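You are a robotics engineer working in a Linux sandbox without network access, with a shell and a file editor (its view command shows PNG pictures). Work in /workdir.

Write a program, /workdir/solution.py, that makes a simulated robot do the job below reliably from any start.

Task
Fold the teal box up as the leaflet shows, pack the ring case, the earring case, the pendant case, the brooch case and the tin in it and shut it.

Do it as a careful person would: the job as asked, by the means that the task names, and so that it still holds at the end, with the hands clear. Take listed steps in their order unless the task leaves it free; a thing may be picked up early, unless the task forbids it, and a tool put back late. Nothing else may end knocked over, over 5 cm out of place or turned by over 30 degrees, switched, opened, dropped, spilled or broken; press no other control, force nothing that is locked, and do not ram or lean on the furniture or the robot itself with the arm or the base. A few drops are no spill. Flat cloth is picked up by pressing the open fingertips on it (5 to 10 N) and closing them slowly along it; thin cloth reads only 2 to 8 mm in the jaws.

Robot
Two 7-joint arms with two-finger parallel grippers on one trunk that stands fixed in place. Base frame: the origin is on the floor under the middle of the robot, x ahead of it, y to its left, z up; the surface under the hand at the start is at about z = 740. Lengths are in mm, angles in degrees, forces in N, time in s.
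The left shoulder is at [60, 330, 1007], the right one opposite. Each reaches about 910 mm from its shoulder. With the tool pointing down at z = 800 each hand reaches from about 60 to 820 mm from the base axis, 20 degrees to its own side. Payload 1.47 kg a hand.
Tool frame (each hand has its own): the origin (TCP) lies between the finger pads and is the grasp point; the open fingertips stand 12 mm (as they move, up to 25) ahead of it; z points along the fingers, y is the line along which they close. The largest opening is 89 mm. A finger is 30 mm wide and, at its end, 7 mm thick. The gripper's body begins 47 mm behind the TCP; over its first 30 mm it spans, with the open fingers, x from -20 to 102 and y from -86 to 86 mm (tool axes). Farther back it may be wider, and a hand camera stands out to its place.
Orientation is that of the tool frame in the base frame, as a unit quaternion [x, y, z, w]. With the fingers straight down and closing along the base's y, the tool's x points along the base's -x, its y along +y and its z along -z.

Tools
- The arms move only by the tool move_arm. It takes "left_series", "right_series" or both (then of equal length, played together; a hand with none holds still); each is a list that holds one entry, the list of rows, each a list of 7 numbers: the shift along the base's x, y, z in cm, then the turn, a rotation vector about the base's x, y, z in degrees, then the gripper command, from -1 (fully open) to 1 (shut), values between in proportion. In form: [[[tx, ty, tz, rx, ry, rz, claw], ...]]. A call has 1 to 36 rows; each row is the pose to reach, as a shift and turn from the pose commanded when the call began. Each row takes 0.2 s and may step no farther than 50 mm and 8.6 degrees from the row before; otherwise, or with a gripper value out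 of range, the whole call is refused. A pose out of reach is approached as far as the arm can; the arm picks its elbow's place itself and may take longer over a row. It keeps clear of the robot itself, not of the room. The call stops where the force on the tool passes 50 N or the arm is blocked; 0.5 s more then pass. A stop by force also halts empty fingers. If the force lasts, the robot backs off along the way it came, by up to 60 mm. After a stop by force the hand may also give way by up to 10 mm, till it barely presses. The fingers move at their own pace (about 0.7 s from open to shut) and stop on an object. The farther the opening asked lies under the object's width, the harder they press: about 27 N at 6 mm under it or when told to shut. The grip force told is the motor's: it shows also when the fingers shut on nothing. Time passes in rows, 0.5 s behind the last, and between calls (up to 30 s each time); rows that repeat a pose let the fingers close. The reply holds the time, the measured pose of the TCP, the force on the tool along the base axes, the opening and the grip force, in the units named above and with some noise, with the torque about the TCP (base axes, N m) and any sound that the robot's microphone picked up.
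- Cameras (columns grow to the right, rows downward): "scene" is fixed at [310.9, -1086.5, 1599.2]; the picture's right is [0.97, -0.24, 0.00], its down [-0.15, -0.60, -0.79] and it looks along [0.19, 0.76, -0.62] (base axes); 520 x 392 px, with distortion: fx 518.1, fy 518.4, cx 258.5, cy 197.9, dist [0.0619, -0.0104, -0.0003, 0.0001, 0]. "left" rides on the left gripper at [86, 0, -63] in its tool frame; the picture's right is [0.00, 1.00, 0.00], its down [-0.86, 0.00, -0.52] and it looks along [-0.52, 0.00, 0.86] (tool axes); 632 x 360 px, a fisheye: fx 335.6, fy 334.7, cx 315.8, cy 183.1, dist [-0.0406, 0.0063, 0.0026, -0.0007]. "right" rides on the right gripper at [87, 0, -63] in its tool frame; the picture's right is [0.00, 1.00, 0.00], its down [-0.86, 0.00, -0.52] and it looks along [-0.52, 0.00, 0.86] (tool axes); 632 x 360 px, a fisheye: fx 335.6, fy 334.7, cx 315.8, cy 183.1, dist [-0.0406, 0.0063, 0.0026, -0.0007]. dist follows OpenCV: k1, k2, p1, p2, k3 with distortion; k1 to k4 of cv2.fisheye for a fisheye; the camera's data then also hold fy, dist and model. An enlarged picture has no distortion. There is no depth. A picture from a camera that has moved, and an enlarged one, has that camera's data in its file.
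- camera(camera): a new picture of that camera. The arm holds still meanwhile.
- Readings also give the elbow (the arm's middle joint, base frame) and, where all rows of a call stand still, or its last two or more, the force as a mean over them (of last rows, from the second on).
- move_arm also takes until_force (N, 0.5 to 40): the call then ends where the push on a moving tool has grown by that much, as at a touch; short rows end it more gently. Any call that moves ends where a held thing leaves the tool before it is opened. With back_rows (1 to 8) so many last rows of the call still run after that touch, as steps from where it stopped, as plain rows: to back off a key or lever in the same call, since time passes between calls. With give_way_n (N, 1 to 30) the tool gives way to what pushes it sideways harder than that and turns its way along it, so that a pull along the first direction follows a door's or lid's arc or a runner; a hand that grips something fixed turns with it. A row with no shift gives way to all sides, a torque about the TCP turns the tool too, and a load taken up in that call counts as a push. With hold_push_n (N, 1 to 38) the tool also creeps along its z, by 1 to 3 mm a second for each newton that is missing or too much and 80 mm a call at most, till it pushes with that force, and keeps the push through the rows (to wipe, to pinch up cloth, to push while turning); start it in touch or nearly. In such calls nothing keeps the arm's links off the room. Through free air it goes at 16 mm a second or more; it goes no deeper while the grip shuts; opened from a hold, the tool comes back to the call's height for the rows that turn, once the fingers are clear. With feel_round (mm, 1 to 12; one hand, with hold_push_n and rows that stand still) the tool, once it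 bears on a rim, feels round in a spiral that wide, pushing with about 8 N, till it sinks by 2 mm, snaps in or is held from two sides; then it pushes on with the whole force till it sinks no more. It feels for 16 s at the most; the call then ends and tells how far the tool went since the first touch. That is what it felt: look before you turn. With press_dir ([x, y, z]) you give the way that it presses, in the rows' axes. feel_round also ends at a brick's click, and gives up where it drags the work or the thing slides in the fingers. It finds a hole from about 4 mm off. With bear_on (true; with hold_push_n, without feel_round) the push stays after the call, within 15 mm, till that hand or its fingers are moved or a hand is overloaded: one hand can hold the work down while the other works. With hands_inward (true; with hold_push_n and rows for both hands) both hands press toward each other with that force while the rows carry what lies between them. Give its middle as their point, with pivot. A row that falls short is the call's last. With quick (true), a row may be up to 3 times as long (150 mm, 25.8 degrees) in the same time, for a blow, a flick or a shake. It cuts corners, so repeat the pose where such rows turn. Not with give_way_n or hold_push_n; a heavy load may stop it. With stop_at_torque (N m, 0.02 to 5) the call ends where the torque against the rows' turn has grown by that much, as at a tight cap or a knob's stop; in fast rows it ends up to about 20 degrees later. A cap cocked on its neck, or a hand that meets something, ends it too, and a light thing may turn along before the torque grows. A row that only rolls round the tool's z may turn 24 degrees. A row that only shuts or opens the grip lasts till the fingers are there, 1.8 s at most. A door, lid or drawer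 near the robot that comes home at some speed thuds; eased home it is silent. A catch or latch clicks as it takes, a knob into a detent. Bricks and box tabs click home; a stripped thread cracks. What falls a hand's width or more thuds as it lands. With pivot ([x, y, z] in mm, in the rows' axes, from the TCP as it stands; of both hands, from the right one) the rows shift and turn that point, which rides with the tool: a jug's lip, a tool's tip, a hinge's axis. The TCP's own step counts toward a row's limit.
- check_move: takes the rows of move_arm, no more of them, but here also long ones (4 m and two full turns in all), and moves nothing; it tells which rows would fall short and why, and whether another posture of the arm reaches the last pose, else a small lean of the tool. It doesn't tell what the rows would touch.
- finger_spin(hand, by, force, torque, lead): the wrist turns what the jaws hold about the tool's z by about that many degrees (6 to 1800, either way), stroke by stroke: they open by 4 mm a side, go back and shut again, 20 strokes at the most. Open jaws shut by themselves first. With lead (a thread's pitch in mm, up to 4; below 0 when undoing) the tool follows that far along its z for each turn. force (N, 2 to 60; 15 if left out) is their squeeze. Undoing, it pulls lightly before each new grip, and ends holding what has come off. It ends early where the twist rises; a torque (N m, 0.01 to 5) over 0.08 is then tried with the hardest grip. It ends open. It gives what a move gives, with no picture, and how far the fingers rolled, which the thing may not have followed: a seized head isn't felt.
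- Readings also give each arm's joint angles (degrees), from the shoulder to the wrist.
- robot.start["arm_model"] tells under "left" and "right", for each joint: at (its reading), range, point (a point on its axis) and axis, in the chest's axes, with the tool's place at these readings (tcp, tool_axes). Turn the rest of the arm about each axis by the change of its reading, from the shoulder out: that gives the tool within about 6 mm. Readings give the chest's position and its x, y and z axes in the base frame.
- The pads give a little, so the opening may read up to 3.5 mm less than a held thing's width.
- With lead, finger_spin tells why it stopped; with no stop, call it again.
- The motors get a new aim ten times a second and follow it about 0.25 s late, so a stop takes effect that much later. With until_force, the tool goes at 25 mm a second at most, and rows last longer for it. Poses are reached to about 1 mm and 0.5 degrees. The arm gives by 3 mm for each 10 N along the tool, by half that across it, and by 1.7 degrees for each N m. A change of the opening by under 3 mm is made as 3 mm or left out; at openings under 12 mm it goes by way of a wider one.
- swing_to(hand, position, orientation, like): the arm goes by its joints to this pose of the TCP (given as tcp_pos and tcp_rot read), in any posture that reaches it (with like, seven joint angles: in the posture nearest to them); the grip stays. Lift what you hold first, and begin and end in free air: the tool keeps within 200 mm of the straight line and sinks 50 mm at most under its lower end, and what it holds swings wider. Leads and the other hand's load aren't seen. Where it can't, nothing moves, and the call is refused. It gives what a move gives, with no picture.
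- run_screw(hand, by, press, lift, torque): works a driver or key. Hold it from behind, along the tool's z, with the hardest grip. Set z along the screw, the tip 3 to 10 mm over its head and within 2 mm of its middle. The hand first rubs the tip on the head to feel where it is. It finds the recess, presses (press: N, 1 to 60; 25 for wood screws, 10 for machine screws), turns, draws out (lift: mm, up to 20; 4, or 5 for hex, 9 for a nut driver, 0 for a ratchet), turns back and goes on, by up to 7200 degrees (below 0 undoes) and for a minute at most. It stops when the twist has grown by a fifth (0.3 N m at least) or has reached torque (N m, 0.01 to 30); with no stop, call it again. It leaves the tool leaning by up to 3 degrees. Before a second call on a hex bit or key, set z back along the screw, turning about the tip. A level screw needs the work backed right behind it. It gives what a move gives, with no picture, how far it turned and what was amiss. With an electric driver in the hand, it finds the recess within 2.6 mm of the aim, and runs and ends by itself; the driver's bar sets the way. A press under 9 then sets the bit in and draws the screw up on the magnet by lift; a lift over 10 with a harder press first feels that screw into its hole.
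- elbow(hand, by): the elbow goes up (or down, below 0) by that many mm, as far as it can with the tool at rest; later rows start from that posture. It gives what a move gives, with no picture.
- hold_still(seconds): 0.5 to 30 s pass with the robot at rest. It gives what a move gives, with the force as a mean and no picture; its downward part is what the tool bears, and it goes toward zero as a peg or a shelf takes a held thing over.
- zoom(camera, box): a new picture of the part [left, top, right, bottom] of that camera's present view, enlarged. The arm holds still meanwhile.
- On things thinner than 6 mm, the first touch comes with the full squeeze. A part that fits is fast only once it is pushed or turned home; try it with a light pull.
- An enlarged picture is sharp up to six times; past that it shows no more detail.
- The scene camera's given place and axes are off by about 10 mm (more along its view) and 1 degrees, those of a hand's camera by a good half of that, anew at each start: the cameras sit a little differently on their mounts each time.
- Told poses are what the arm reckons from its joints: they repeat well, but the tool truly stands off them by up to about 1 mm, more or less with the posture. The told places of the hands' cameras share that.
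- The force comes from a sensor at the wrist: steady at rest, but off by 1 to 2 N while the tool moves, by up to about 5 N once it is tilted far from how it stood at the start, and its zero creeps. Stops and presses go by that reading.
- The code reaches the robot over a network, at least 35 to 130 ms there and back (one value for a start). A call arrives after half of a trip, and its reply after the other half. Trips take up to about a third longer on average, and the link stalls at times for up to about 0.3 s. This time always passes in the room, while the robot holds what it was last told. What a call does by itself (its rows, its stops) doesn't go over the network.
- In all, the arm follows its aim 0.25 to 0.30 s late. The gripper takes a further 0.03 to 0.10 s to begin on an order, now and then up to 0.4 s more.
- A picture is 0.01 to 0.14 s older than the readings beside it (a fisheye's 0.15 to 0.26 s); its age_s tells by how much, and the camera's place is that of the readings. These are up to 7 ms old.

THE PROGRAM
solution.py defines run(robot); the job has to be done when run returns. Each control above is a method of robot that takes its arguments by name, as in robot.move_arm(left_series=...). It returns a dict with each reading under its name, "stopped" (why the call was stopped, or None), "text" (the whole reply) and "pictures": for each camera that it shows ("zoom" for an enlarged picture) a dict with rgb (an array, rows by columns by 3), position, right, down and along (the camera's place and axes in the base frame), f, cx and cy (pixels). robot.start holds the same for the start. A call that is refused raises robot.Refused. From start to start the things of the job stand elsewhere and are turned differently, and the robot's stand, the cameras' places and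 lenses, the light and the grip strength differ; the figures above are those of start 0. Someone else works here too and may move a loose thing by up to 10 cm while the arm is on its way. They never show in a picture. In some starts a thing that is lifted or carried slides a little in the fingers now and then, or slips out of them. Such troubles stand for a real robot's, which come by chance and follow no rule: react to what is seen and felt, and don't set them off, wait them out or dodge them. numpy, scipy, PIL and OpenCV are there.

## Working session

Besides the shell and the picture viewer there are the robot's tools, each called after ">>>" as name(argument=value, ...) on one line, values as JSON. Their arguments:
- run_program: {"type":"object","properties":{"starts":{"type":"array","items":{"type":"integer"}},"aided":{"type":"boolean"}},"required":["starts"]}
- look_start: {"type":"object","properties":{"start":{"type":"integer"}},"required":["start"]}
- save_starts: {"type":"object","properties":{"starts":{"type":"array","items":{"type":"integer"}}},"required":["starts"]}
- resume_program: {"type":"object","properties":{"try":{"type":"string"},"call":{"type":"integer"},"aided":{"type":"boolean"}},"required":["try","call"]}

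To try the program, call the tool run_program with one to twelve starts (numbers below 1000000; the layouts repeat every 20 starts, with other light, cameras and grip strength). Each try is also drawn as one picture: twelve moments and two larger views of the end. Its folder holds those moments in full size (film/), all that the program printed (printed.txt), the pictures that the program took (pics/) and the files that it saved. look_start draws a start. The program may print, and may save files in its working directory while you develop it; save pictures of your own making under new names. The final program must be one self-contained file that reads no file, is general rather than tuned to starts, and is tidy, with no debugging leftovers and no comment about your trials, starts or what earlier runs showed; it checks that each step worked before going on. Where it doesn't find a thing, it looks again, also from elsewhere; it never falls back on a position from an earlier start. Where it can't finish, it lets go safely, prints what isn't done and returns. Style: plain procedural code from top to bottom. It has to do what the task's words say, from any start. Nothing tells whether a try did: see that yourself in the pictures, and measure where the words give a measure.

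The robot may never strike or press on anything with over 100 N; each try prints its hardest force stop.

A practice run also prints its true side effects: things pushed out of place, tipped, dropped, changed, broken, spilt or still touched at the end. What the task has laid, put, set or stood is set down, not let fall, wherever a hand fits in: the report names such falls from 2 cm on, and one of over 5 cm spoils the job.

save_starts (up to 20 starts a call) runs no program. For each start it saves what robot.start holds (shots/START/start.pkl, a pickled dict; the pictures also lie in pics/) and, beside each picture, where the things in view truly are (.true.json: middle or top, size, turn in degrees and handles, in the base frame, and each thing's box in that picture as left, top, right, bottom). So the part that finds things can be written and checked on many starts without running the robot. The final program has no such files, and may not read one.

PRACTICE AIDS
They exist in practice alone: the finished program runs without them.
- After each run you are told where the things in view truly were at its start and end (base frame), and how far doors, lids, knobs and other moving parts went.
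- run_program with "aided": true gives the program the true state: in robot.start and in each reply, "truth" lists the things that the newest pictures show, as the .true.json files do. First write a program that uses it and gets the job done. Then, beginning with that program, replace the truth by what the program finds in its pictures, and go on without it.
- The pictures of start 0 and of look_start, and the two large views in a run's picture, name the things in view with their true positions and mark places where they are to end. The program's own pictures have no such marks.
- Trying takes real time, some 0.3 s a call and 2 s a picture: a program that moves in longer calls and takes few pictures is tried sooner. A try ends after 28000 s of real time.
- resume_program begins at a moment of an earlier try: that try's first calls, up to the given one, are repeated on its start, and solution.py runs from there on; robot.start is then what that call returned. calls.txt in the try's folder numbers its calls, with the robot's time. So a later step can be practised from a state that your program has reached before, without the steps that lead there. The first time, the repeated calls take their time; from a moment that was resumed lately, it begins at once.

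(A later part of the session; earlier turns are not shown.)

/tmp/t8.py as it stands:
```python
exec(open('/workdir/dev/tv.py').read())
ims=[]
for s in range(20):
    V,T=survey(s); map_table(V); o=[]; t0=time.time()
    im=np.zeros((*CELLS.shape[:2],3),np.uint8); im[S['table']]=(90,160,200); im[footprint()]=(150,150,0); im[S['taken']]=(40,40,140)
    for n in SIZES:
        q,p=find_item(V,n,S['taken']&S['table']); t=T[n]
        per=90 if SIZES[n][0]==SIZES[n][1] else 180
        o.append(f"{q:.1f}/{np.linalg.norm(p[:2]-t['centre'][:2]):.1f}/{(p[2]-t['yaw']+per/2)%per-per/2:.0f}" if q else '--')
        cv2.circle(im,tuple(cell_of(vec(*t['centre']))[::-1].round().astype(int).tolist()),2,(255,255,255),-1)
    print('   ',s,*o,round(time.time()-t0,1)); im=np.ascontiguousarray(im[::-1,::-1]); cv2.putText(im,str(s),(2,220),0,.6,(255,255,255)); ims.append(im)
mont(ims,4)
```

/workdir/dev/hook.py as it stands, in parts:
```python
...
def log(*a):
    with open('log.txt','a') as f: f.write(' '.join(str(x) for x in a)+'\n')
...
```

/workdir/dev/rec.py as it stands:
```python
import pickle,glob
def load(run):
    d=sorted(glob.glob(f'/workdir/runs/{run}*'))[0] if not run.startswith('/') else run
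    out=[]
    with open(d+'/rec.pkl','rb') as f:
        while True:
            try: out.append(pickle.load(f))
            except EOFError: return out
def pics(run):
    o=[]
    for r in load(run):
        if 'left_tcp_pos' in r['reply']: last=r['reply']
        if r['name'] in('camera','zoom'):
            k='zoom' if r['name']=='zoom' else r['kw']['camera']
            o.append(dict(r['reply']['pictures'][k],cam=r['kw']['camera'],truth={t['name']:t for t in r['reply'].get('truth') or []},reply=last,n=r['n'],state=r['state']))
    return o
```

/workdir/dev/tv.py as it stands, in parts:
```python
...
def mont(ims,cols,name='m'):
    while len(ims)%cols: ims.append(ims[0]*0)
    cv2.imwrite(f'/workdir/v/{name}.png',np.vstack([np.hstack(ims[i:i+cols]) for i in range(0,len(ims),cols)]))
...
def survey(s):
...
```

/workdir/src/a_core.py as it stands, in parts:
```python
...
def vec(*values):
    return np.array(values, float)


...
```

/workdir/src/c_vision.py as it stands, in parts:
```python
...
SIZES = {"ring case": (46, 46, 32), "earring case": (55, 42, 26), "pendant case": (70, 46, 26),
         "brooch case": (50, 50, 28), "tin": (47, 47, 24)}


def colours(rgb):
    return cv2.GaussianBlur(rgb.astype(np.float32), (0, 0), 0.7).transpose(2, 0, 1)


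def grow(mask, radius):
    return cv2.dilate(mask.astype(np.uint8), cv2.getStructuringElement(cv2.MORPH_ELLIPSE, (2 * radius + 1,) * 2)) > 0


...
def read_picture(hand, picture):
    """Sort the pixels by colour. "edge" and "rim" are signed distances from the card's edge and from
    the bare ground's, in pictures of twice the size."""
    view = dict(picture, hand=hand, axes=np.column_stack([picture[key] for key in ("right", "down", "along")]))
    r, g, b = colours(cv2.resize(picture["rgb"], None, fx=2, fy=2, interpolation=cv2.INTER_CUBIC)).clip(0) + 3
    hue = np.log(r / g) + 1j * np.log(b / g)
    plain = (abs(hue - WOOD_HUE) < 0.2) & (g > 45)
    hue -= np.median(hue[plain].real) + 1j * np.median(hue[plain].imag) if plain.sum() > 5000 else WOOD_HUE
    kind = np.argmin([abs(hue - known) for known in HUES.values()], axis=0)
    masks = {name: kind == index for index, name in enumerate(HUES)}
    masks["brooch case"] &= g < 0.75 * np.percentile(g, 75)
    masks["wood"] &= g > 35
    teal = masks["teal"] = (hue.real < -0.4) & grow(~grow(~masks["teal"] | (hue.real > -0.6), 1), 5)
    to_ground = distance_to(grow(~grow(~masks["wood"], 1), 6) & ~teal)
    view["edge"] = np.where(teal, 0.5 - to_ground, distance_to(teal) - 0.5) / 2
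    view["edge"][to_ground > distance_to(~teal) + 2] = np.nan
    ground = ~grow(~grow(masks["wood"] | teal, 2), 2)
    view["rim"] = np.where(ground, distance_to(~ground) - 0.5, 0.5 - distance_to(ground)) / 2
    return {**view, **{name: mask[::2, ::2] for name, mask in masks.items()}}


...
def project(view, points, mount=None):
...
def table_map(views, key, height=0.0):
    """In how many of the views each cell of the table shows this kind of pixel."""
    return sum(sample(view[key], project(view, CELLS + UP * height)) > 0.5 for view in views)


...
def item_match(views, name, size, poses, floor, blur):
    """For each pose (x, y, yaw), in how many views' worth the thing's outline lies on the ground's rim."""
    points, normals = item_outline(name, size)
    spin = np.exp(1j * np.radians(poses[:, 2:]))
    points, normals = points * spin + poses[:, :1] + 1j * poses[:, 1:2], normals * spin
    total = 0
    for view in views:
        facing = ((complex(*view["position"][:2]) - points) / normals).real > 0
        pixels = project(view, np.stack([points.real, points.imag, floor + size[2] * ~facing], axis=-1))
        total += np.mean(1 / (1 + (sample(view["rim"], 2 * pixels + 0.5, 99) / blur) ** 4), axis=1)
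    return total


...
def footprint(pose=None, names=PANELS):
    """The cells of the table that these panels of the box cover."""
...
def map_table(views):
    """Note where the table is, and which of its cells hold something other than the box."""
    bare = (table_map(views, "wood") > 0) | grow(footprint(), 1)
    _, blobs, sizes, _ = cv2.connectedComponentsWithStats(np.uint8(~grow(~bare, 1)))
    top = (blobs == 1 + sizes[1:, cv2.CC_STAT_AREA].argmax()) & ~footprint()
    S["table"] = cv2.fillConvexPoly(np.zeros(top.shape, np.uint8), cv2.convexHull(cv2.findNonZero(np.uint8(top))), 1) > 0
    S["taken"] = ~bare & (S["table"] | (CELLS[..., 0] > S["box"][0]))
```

View /workdir/v/m.png

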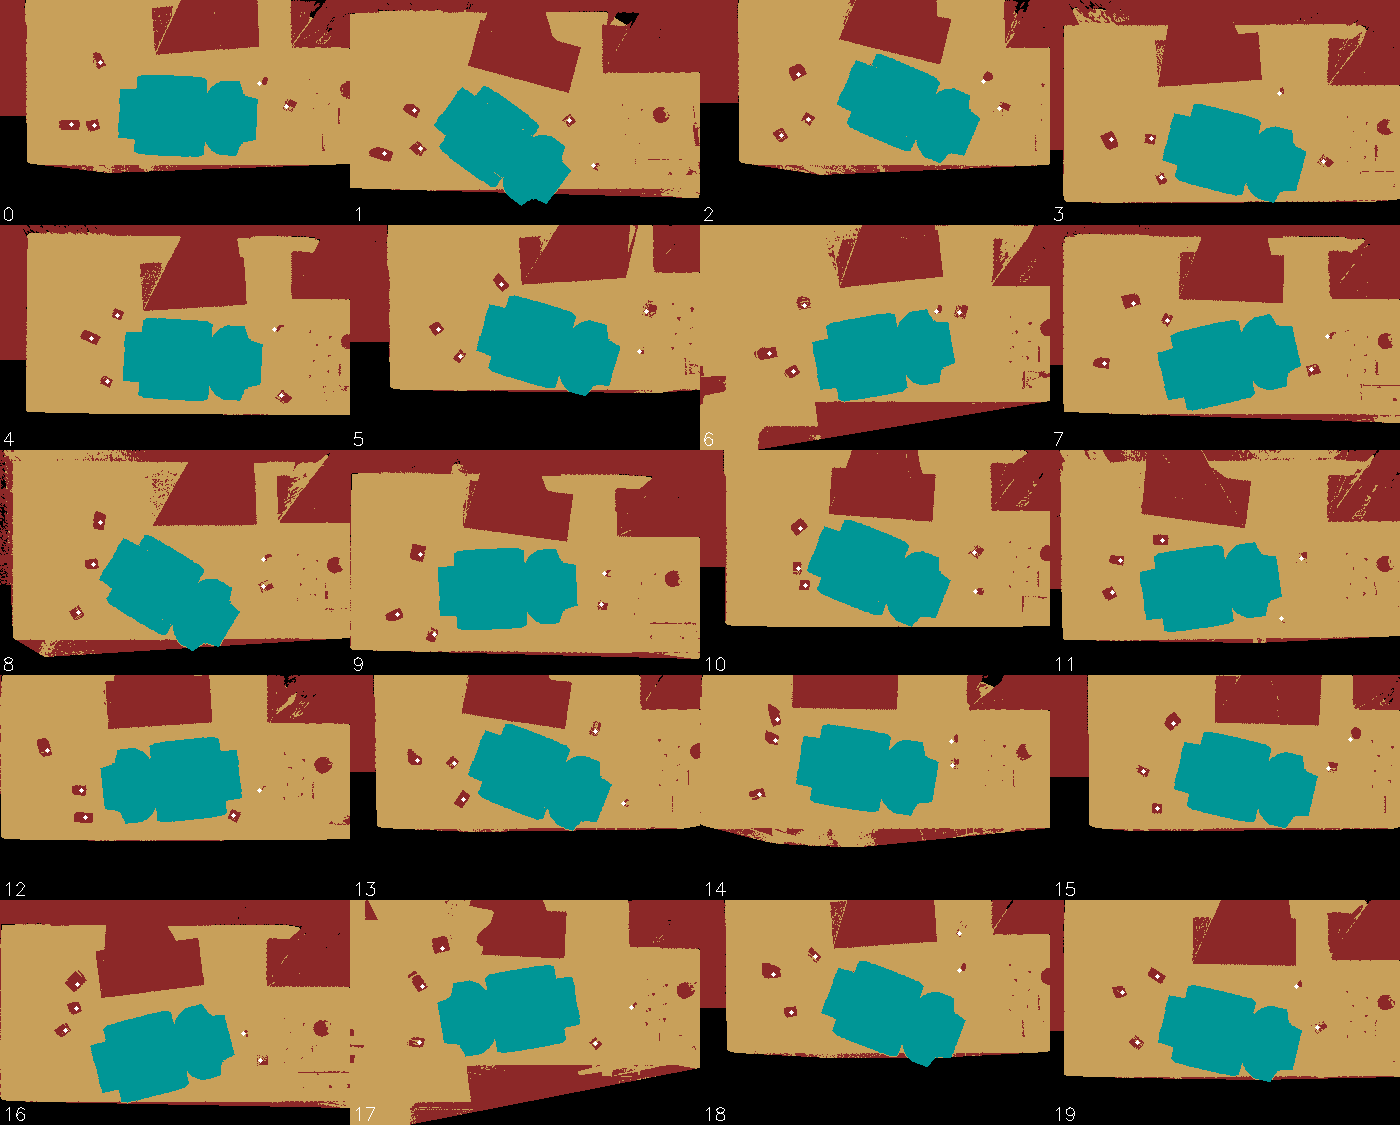

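```bash
cd /workdir && cat > /tmp/t9.py <<'EOF'
exec(open('/workdir/dev/tv.py').read())
ims=[]
for s in (0,6,11,15):
    V,T=survey(s)
    for n in ('tin','brooch case'):
        c=vec(*T[n]['centre'])
        vs=sorted([v for v in V if 25<project(v,c)[0]<607 and 25<project(v,c)[1]<335 and v['hand']=='right'],key=lambda v:np.linalg.norm(v['position']-c))[:2]
        for v in (vs*2)[:2]:
            x,y=project(v,c).round().astype(int); r,g,b=colours(v['rgb'])+3; hue=np.log(r/g)+1j*np.log(b/g); w=v['wood']; hue-=np.median(hue[w].real)+1j*np.median(hue[w].imag)
            f=np.dstack([128+hue.imag*250,128*g/np.median(g[w]),128+hue.real*250]).clip(0,255).astype(np.uint8)
            cr=lambda im:cv2.resize(np.pad(im,((40,40),(40,40),(0,0)))[y:y+80,x:x+80],None,fx=2,fy=2,interpolation=cv2.INTER_NEAREST)
            ims+= [cr(v['rgb'][:,:,::-1]),cr(np.dstack([f[...,0]]*3))]
mont(ims,8)
EOF
python3 /tmp/t9.py
```

```text
(no output)
```

View /workdir/v/m.png

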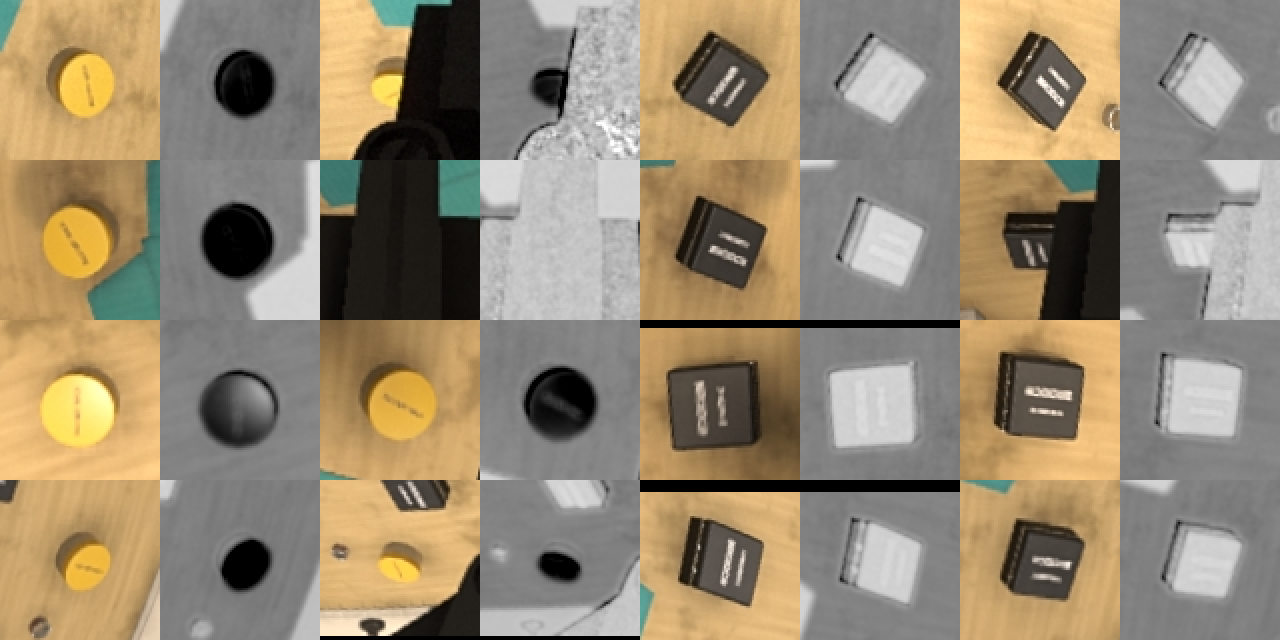

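```bash
cd /workdir && python3 - <<'EOF'
s=open('/workdir/src/c_vision.py').read()
s=s.replace('''    masks["brooch case"] &= g < 0.75 * np.percentile(g, 75)
    masks["wood"] &= g > 35
''','''    masks["wood"] &= (abs(hue) < 0.13) & (g > 35) & (g > 0.5 * cv2.dilate(g * masks["wood"], np.ones((41, 41))))
''')
s=s.replace('''    view["rim"] = np.where(''','''    blobs = cv2.connectedComponents(np.pad(np.uint8(~ground), 1, constant_values=1))[1]
    masks["brooch case"] &= (blobs != blobs[0, 0])[1:-1, 1:-1]
    view["rim"] = np.where(''')
s=s.replace('''        pixels = project(view, np.stack([points.real, points.imag, floor + size[2] * ~facing], axis=-1))''','''        heights = floor + np.where(facing, size[2] - TIN_LID if name == "tin" else 0, size[2])
        pixels = project(view, np.stack([points.real, points.imag, heights], axis=-1))''')
s=s.replace('''"tin": (47, 47, 24)}
''','''"tin": (47, 47, 24)}
TIN_LID = 8                             # below its yellow lid the tin mirrors the table
''')
s=s.replace('''    bare = (table_map(views, "wood") > 0) | grow(footprint(), 1)
    _, blobs, sizes, _ = cv2.connectedComponentsWithStats(np.uint8(~grow(~bare, 1)))''','''    bare = (table_map(views, "wood") > 0) | grow(footprint(), 2)
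    _, blobs, sizes, _ = cv2.connectedComponentsWithStats(np.uint8(~grow(~bare, 3)))''')
s=s.replace("cv2.convexHull(cv2.findNonZero(np.uint8(top))), 1) > 0","cv2.convexHull(cv2.findNonZero(np.uint8(top))), 1) > 0")
open('/workdir/src/c_vision.py','w').write(s)
EOF
sed -i "s/S\['taken'\]&S\['table'\]/S['table']/" /tmp/t8.py; rm -f /tmp/sv*.pkl;  python3 /tmp/t8.py 2>&1 | paste - - | cut -c1-150
```

```text
0 True [-0.46 -0.52 -0.08] 0.9943622269203665	    0 4.9/0.0/-2 3.6/1.6/2 3.9/1.2/-1 3.6/768.4/-38 5.1/0.8/-17 0.7
1 True [-0.97 -0.53  0.1 ] 0.9952978056426333	    1 3.7/1.4/-1 4.4/1.9/0 3.3/2.3/1 4.7/1.5/-0 5.4/2.4/-23 0.6
2 True [-0.19 -2.06 -0.38] 0.9906407487401008	    2 4.9/1.9/-3 4.9/1.4/-0 4.4/3.2/0 5.3/765.2/-7 3.2/3.1/45 0.9
3 True [-0.56  0.17  0.2 ] 0.9986033519553073	    3 5.3/1.8/-0 6.1/1.5/0 4.0/1.2/0 5.0/697.8/27 4.7/1.4/-40 0.8
4 True [ 0.09 -1.02 -0.47] 0.9943820224719101	    4 4.3/2.6/-1 5.9/1.9/-0 5.5/3.1/-1 3.8/3.6/0 3.5/2.4/20 0.8
5 True [ 0.76 -0.34  0.08] 0.994740796393689	    5 5.3/0.7/0 5.7/0.2/0 3.9/2.5/-1 3.7/769.8/-25 3.2/1.6/17 0.7
6 True [ 0.13 -1.34 -0.16] 0.9986807387862797	    6 5.2/0.4/-1 3.6/1.3/-3 3.9/1.7/0 4.9/704.7/-43 4.4/1.8/43 1.0
7 True [ 0.21 -0.67 -0.22] 0.9993714644877436	    7 3.6/1.9/-0 5.3/1.6/-1 4.7/3.0/0 5.3/2.2/-0 3.7/2.4/44 0.9
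8 True [-1.02 -0.41  0.14] 0.9969488939740656	    8 5.5/1.0/-1 4.7/2.3/0 4.2/0.4/-1 5.4/691.3/-15 5.1/1.7/-4 0.8
9 True [ 0.83 -0.58 -0.26] 0.9963257807715861	    9 3.9/2.6/1 5.6/2.2/0 4.3/2.6/-0 6.2/1.5/-1 5.2/1.9/-28 0.8
10 True [ 0.31  0.08 -0.13] 0.9886591060707138	    10 5.0/0.4/-0 5.2/1.0/-1 4.8/1.9/-1 4.8/691.1/34 4.1/0.6/-5 0.8
11 True [0.3  1.44 0.44] 0.9987154784842646	    11 3.9/4.7/0 4.2/3.9/-1 4.9/4.8/-1 5.6/4.0/0 5.7/2.3/-21 0.7
12 True [ 0.47  0.22 -0.11] 0.9815864022662889	    12 4.9/1.2/-1 2.8/2.7/-0 5.2/0.4/-1 5.4/0.7/-2 5.3/0.6/-38 0.7
13 True [-0.09  0.92  0.29] 0.9968774395003903	    13 4.0/3.2/-0 5.7/3.7/1 5.0/2.4/0 3.9/1.7/0 4.2/1.4/27 0.8
14 True [-0.1 -0.6  0. ] 0.9902182091798345	    14 3.6/2.4/1 3.5/1.5/1 3.5/3.6/2 5.4/1.6/0 3.9/1.7/-41 0.7
15 True [-0.04 -0.29  0.06] 0.9906137184115523	    15 5.3/0.7/0 5.8/1.0/1 4.4/1.7/1 5.1/703.4/4 2.6/2.0/27 0.8
16 True [-0.74  0.27  0.02] 0.9867963863794301	    16 4.5/0.6/0 4.5/0.7/1 3.8/0.6/3 5.9/1.5/0 5.4/1.1/41 0.9
17 True [ 0.73 -0.1   0.2 ] 0.9571929824561404	    17 4.3/1.8/1 3.5/223.7/40 3.8/2.8/1 5.4/1.2/0 3.7/1.2/-38 0.9
18 True [ 0.77 -0.53  0.14] 0.9981735159817352	    18 5.6/1.5/0 4.0/3.3/0 4.1/2.9/-1 5.4/742.6/22 4.8/2.3/2 0.8
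19 True [ 0.03 -0.53 -0.01] 0.9877384196185286	    19 3.5/0.9/-12 5.3/0.8/2 4.5/1.3/-1 4.3/1.3/1 5.4/1.5/36 0.9
```

View /workdir/v/m.png

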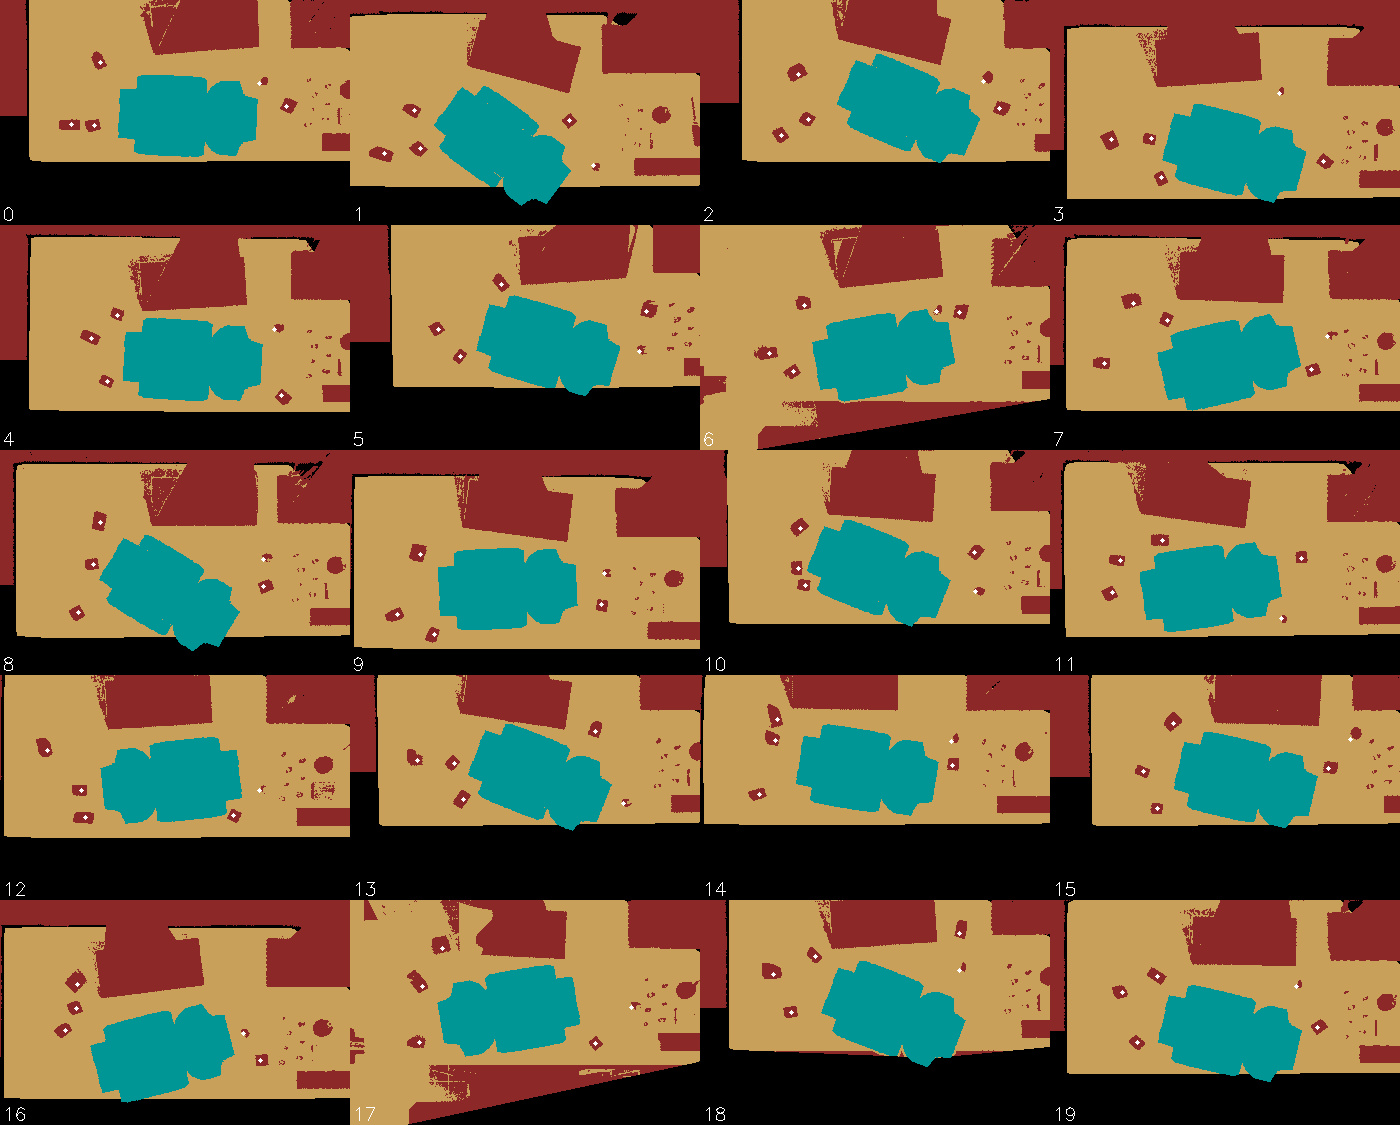

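```bash
cd /workdir && ls . src dev && cat src/a_core.py src/b_box.py
```

```text
.:
dev
pics
runs
shots
solution.py
src
start0
v

dev:
L
e1.py
e10.py
e11.py
e12.py
e13.py
e14.py
e15.py
e16.py
e17.py
e18.py
e19.py
e2.py
e20.py
e21.py
e22.py
e23.py
e24.py
e25.py
e26.py
e3.py
e4.py
e5.py
e6.py
e7.py
e8.py
e9.py
hook.py
lay.py
lib0.py
lib1.py
lib2.py
lib3.py
lib4.py
lib5.py
lib6.py
lib7.py
m.py
reach.py
rec.py
rect.py
s1.py
top.py
tv.py

src:
a_core.py
b_box.py
c_vision.py
"""Fold the teal mailer box, pack the four cases and the tin in it, and shut it.

Box frame: the origin lies on the table under the middle of the box's floor, u points
away from the robot, v toward the front wall, z up. The "front" hand is the one on the
front wall's side, the "back" hand the one on the lid's side.
Lengths are in mm, angles in degrees, forces in N.
"""
import cv2
import numpy as np
from scipy.ndimage import map_coordinates
from scipy.spatial.transform import Rotation

SIDE = {"left": 1, "right": -1}
UP = np.array([0.0, 0.0, 1.0])
TABLE = 740.0
CELL = 4.0                  # size of a cell in maps of the table
CELLS = np.stack(np.meshgrid(np.arange(100, 1000, CELL), np.arange(-700, 700, CELL), TABLE, indexing="ij"), -1)[:, :, 0]
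FULL_GAP = 88.9
REACH = (250.0, 685.0)      # span of wrist distances from the shoulder that work well

S = {}                      # what the program knows: aims, readings, the box's pose


class Failed(Exception):
    """A step could not be done."""


# ---------------------------------------------------------------- geometry

def vec(*values):
    return np.array(values, float)


def unit(v):
    return np.asarray(v, float) / np.linalg.norm(v)


def cs(angle):
    return np.cos(np.radians(angle)), np.sin(np.radians(angle))


def heading(angle):
    return vec(*cs(angle), 0)


def bearing(v):
    return np.degrees(np.arctan2(v[1], v[0]))


def wrap(angle):
    return (angle + 180) % 360 - 180


def turn(rotvec):
    return Rotation.from_rotvec(rotvec, degrees=True).as_matrix()


def frame(z, x):
    """Tool axes with the fingers along z and the camera on the side of x."""
    z = unit(z)
    x = unit(np.asarray(x, float) - z * np.dot(x, z))
    return np.column_stack([x, np.cross(z, x), z])


def shoulder(hand):
    return vec(60, 330 * SIDE[hand], 1007)


def stretch(hand, point, fingers):
    """Distance from the shoulder to the wrist with the fingertips at that point."""
    return np.linalg.norm(point - 272 * fingers - shoulder(hand), axis=-1)


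def finger_length(gap):
    """How far the fingertips stand ahead of the TCP at this opening."""
    return np.sqrt(55 ** 2 - (gap / 2 - 8.6) ** 2) - 30


# ---------------------------------------------------------------- moving

def command(name, **arguments):
    reply = getattr(S["robot"], name)(**arguments)
    if "left_tcp_pos" in reply:
        S["reply"] = reply
    return reply


def measured(hand):
    reply = S["reply"]
    return vec(*reply[hand + "_tcp_pos"]), Rotation.from_quat(reply[hand + "_tcp_rot"]).as_matrix()


def opening(hand):
    return S["reply"][hand + "_finger_gap"]


def raw_force(hand):
    reply = S["reply"]
    return vec(*reply.get(hand + "_mean force", reply[hand + "_contact_force"]))


def rows_along(paths, step):
    """Cut paths of (position, axes, gap) waypoints into rows, equally many for each hand."""
    rows = {hand: [] for hand in paths}
    last = {hand: S["aim"][hand] for hand in paths}
    for waypoints in zip(*paths.values()):
        count, legs = 1, {}
        for hand, waypoint in zip(paths, waypoints):
            p0, R0, gap0 = last[hand]
            p, R, gap = last[hand] = tuple(a if b is None else b for a, b in zip(last[hand], waypoint))
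            spin = Rotation.from_matrix(R @ R0.T).as_rotvec(degrees=True)
            legs[hand] = p0, R0, gap0, p - p0, spin, gap - gap0
            count = max(count, np.linalg.norm(p - p0) / step, np.linalg.norm(spin) / 7, abs(gap - gap0) / 20)
        count = int(np.ceil(count - 1e-6))
        for hand, (p0, R0, gap0, shift, spin, widen) in legs.items():
            for k in np.arange(1, count + 1) / count:
                rows[hand].append((p0 + k * shift, turn(k * spin) @ R0, gap0 + k * widen))
    return {hand: series + series[-1:] * 2 for hand, series in rows.items()}


def move_hands(paths, step=15, **options):
    """Follow the paths and come to rest. Returns True if the move ran to its end."""
    rows = rows_along(paths, step)
    count = len(next(iter(rows.values())))
    for first in range(0, count, 36):
        series = {}
        for hand in paths:
            p0, R0, _ = S["aim"][hand]
            series[hand + "_series"] = [[
                [*((p - p0) / 10).tolist(), *Rotation.from_matrix(R @ R0.T).as_rotvec(degrees=True).tolist(),
                 float(np.clip(1 - 2 * gap / FULL_GAP, -1, 1))] for p, R, gap in rows[hand][first:first + 36]]]
        reply = command("move_arm", **series, **options)
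        short = "out of reach" in reply["text"]
        for hand in paths:
            p, R, gap = rows[hand][first:first + 36][-1]
            S["aim"][hand] = (*measured(hand), gap) if reply["stopped"] or short else (p, R, gap)
        if short:
            raise Failed("a pose was out of reach")
        if reply["stopped"]:
            if "passed its limit" in reply["stopped"] or "blocked" in reply["stopped"]:
                raise Failed("the arm ran into something")
            return False
    return True


def move(hand, *waypoints, **options):
    return move_hands({hand: waypoints}, **options)


def shift(hand, by, **options):
    return move(hand, (S["aim"][hand][0] + by, None, None), **options)


def set_gap(hand, gap):
    move(hand, (None, None, gap), *[(None, None, None)] * 2)


def tare(hand):
    """With the hand at rest in free air: take its pose as the aim and its force as zero."""
    if np.linalg.norm(measured(hand)[0] - S["aim"][hand][0]) > 1.5:
        S["aim"][hand] = (*measured(hand), S["aim"][hand][2])
    S["zero"][hand] = raw_force(hand)


def swing(hand, position, axes):
    """Go there by the joints, with the elbow up and the wrist's roll inside its range."""
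    out = position - 200 * axes[:, 2] - shoulder(hand)
    extra = np.hypot(*out[:2]) - 450
    roll = np.clip(wrap(bearing(axes[:, 0]) - bearing(out)), -170, 170)
    like = [-SIDE[hand] * bearing(out), 0.2 * extra, 0, 115 - 0.22 * extra, 0, 65, SIDE[hand] * roll]
    reply = command("swing_to", hand=hand, position=position.tolist(),
                    orientation=Rotation.from_matrix(axes).as_quat().tolist(), like=[float(q) for q in like])
    if reply["stopped"]:
        S["aim"][hand] = (*measured(hand), S["aim"][hand][2])
        raise Failed("the arm ran into something")
    S["aim"][hand] = (position, axes, S["aim"][hand][2])

# ---------------------------------------------------------------- the box

CARD = 3.0
WALL = 58.0                 # height of the walls, between creases
LID_HINGE = -139.6          # v of the creases behind the floor, with the blank flat
FLAP_HINGE = -292.7


def both_sides(half):
    return half + [(-u, v) for u, v in half[::-1]]


# name: (the panel it hangs on, way from its crease to its free edge, outline starting on the crease)
PANELS = {
    "floor": (None, (0, 0), both_sides([(101.5, -81.5), (101.5, 81.5)])),
    "front wall": ("floor", (0, 1), both_sides([(101.5, 81.5), (101.5, 139.8)])),
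    "wall top": ("front wall", (0, 1), both_sides([(98, 139.8), (98, 146.5)])),
    "inner wall": ("wall top", (0, 1), both_sides([(98, 146.5), (95, 203.5), (73, 203.5), (71, 206), (39, 206), (37, 203.5)])),
    "back wall": ("floor", (0, -1), both_sides([(101.5, -81.5), (101.5, LID_HINGE)])),
    "lid": ("back wall", (0, -1), both_sides([(97, LID_HINGE), (97, FLAP_HINGE)])),
    "flap": ("lid", (0, -1), both_sides([(92, FLAP_HINGE), (80.5, -342.5)])),
}
ENDS = {"far": 1, "near": -1}
for end, su in ENDS.items():
    PANELS[end + " side"] = ("floor", (su, 0), [
        (su * 101.5, -78.3), (su * 159.3, -78.3), (su * 159.3, 78.3), (su * 101.5, 78.3)])
    for wall, sv in (("front", 1), ("back", -1)):
        PANELS[f"{end} {wall} ear"] = (end + " side", (0, sv), [(su * u, sv * v) for u, v in (
            (104.5, 78.3), (157.5, 78.3), (157.5, 118), (148, 138), (104.5, 138))])
    PANELS[end + " wing"] = ("lid", (su, 0), [(su * u, v) for u, v in (
        (97, -146.5), (105, -147.5), (118, -157.5), (130, -169.5), (139, -184.5), (147, -201.5), (147, -267), (97, -285))])


def panel_frames(angles):
    """For each panel the turn and shift that take it from the flat blank to its folded place."""
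    frames = {"floor": (np.eye(3), np.zeros(3))}
    for name, (parent, out, outline) in list(PANELS.items())[1:]:
        R, shift_ = frames[parent]
        hinge = vec(*outline[0], CARD / 2)
        fold = turn(angles[name] * vec(out[1], -out[0], 0))
        frames[name] = R @ fold, R @ (hinge - fold @ hinge) + shift_
    return frames


def rim(outline, spacing):
    """Points along an outline, in the middle of the card's thickness."""
    corners = np.array([(u, v, CARD / 2) for u, v in outline])
    return np.vstack([np.linspace(a, b, int(np.linalg.norm(b - a) / spacing) + 1, endpoint=False)
                      for a, b in zip(corners, np.roll(corners, -1, axis=0))])


RIMS = {name: rim(outline, 7) for name, (_, _, outline) in PANELS.items()}


def box_axes(yaw):
    return np.column_stack([heading(yaw), heading(yaw + 90 * S["mirror"]), UP])


def to_base(point, pose=None):
    x, y, yaw = S["box"] if pose is None else pose
    return np.asarray(point, float) @ box_axes(yaw).T + (x, y, TABLE)


def to_box(point):
    return (point - vec(*S["box"][:2], TABLE)) @ box_axes(S["box"][2])


def along(direction):
    """A direction of the box frame in the base frame."""
    return box_axes(S["box"][2]) @ direction
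```

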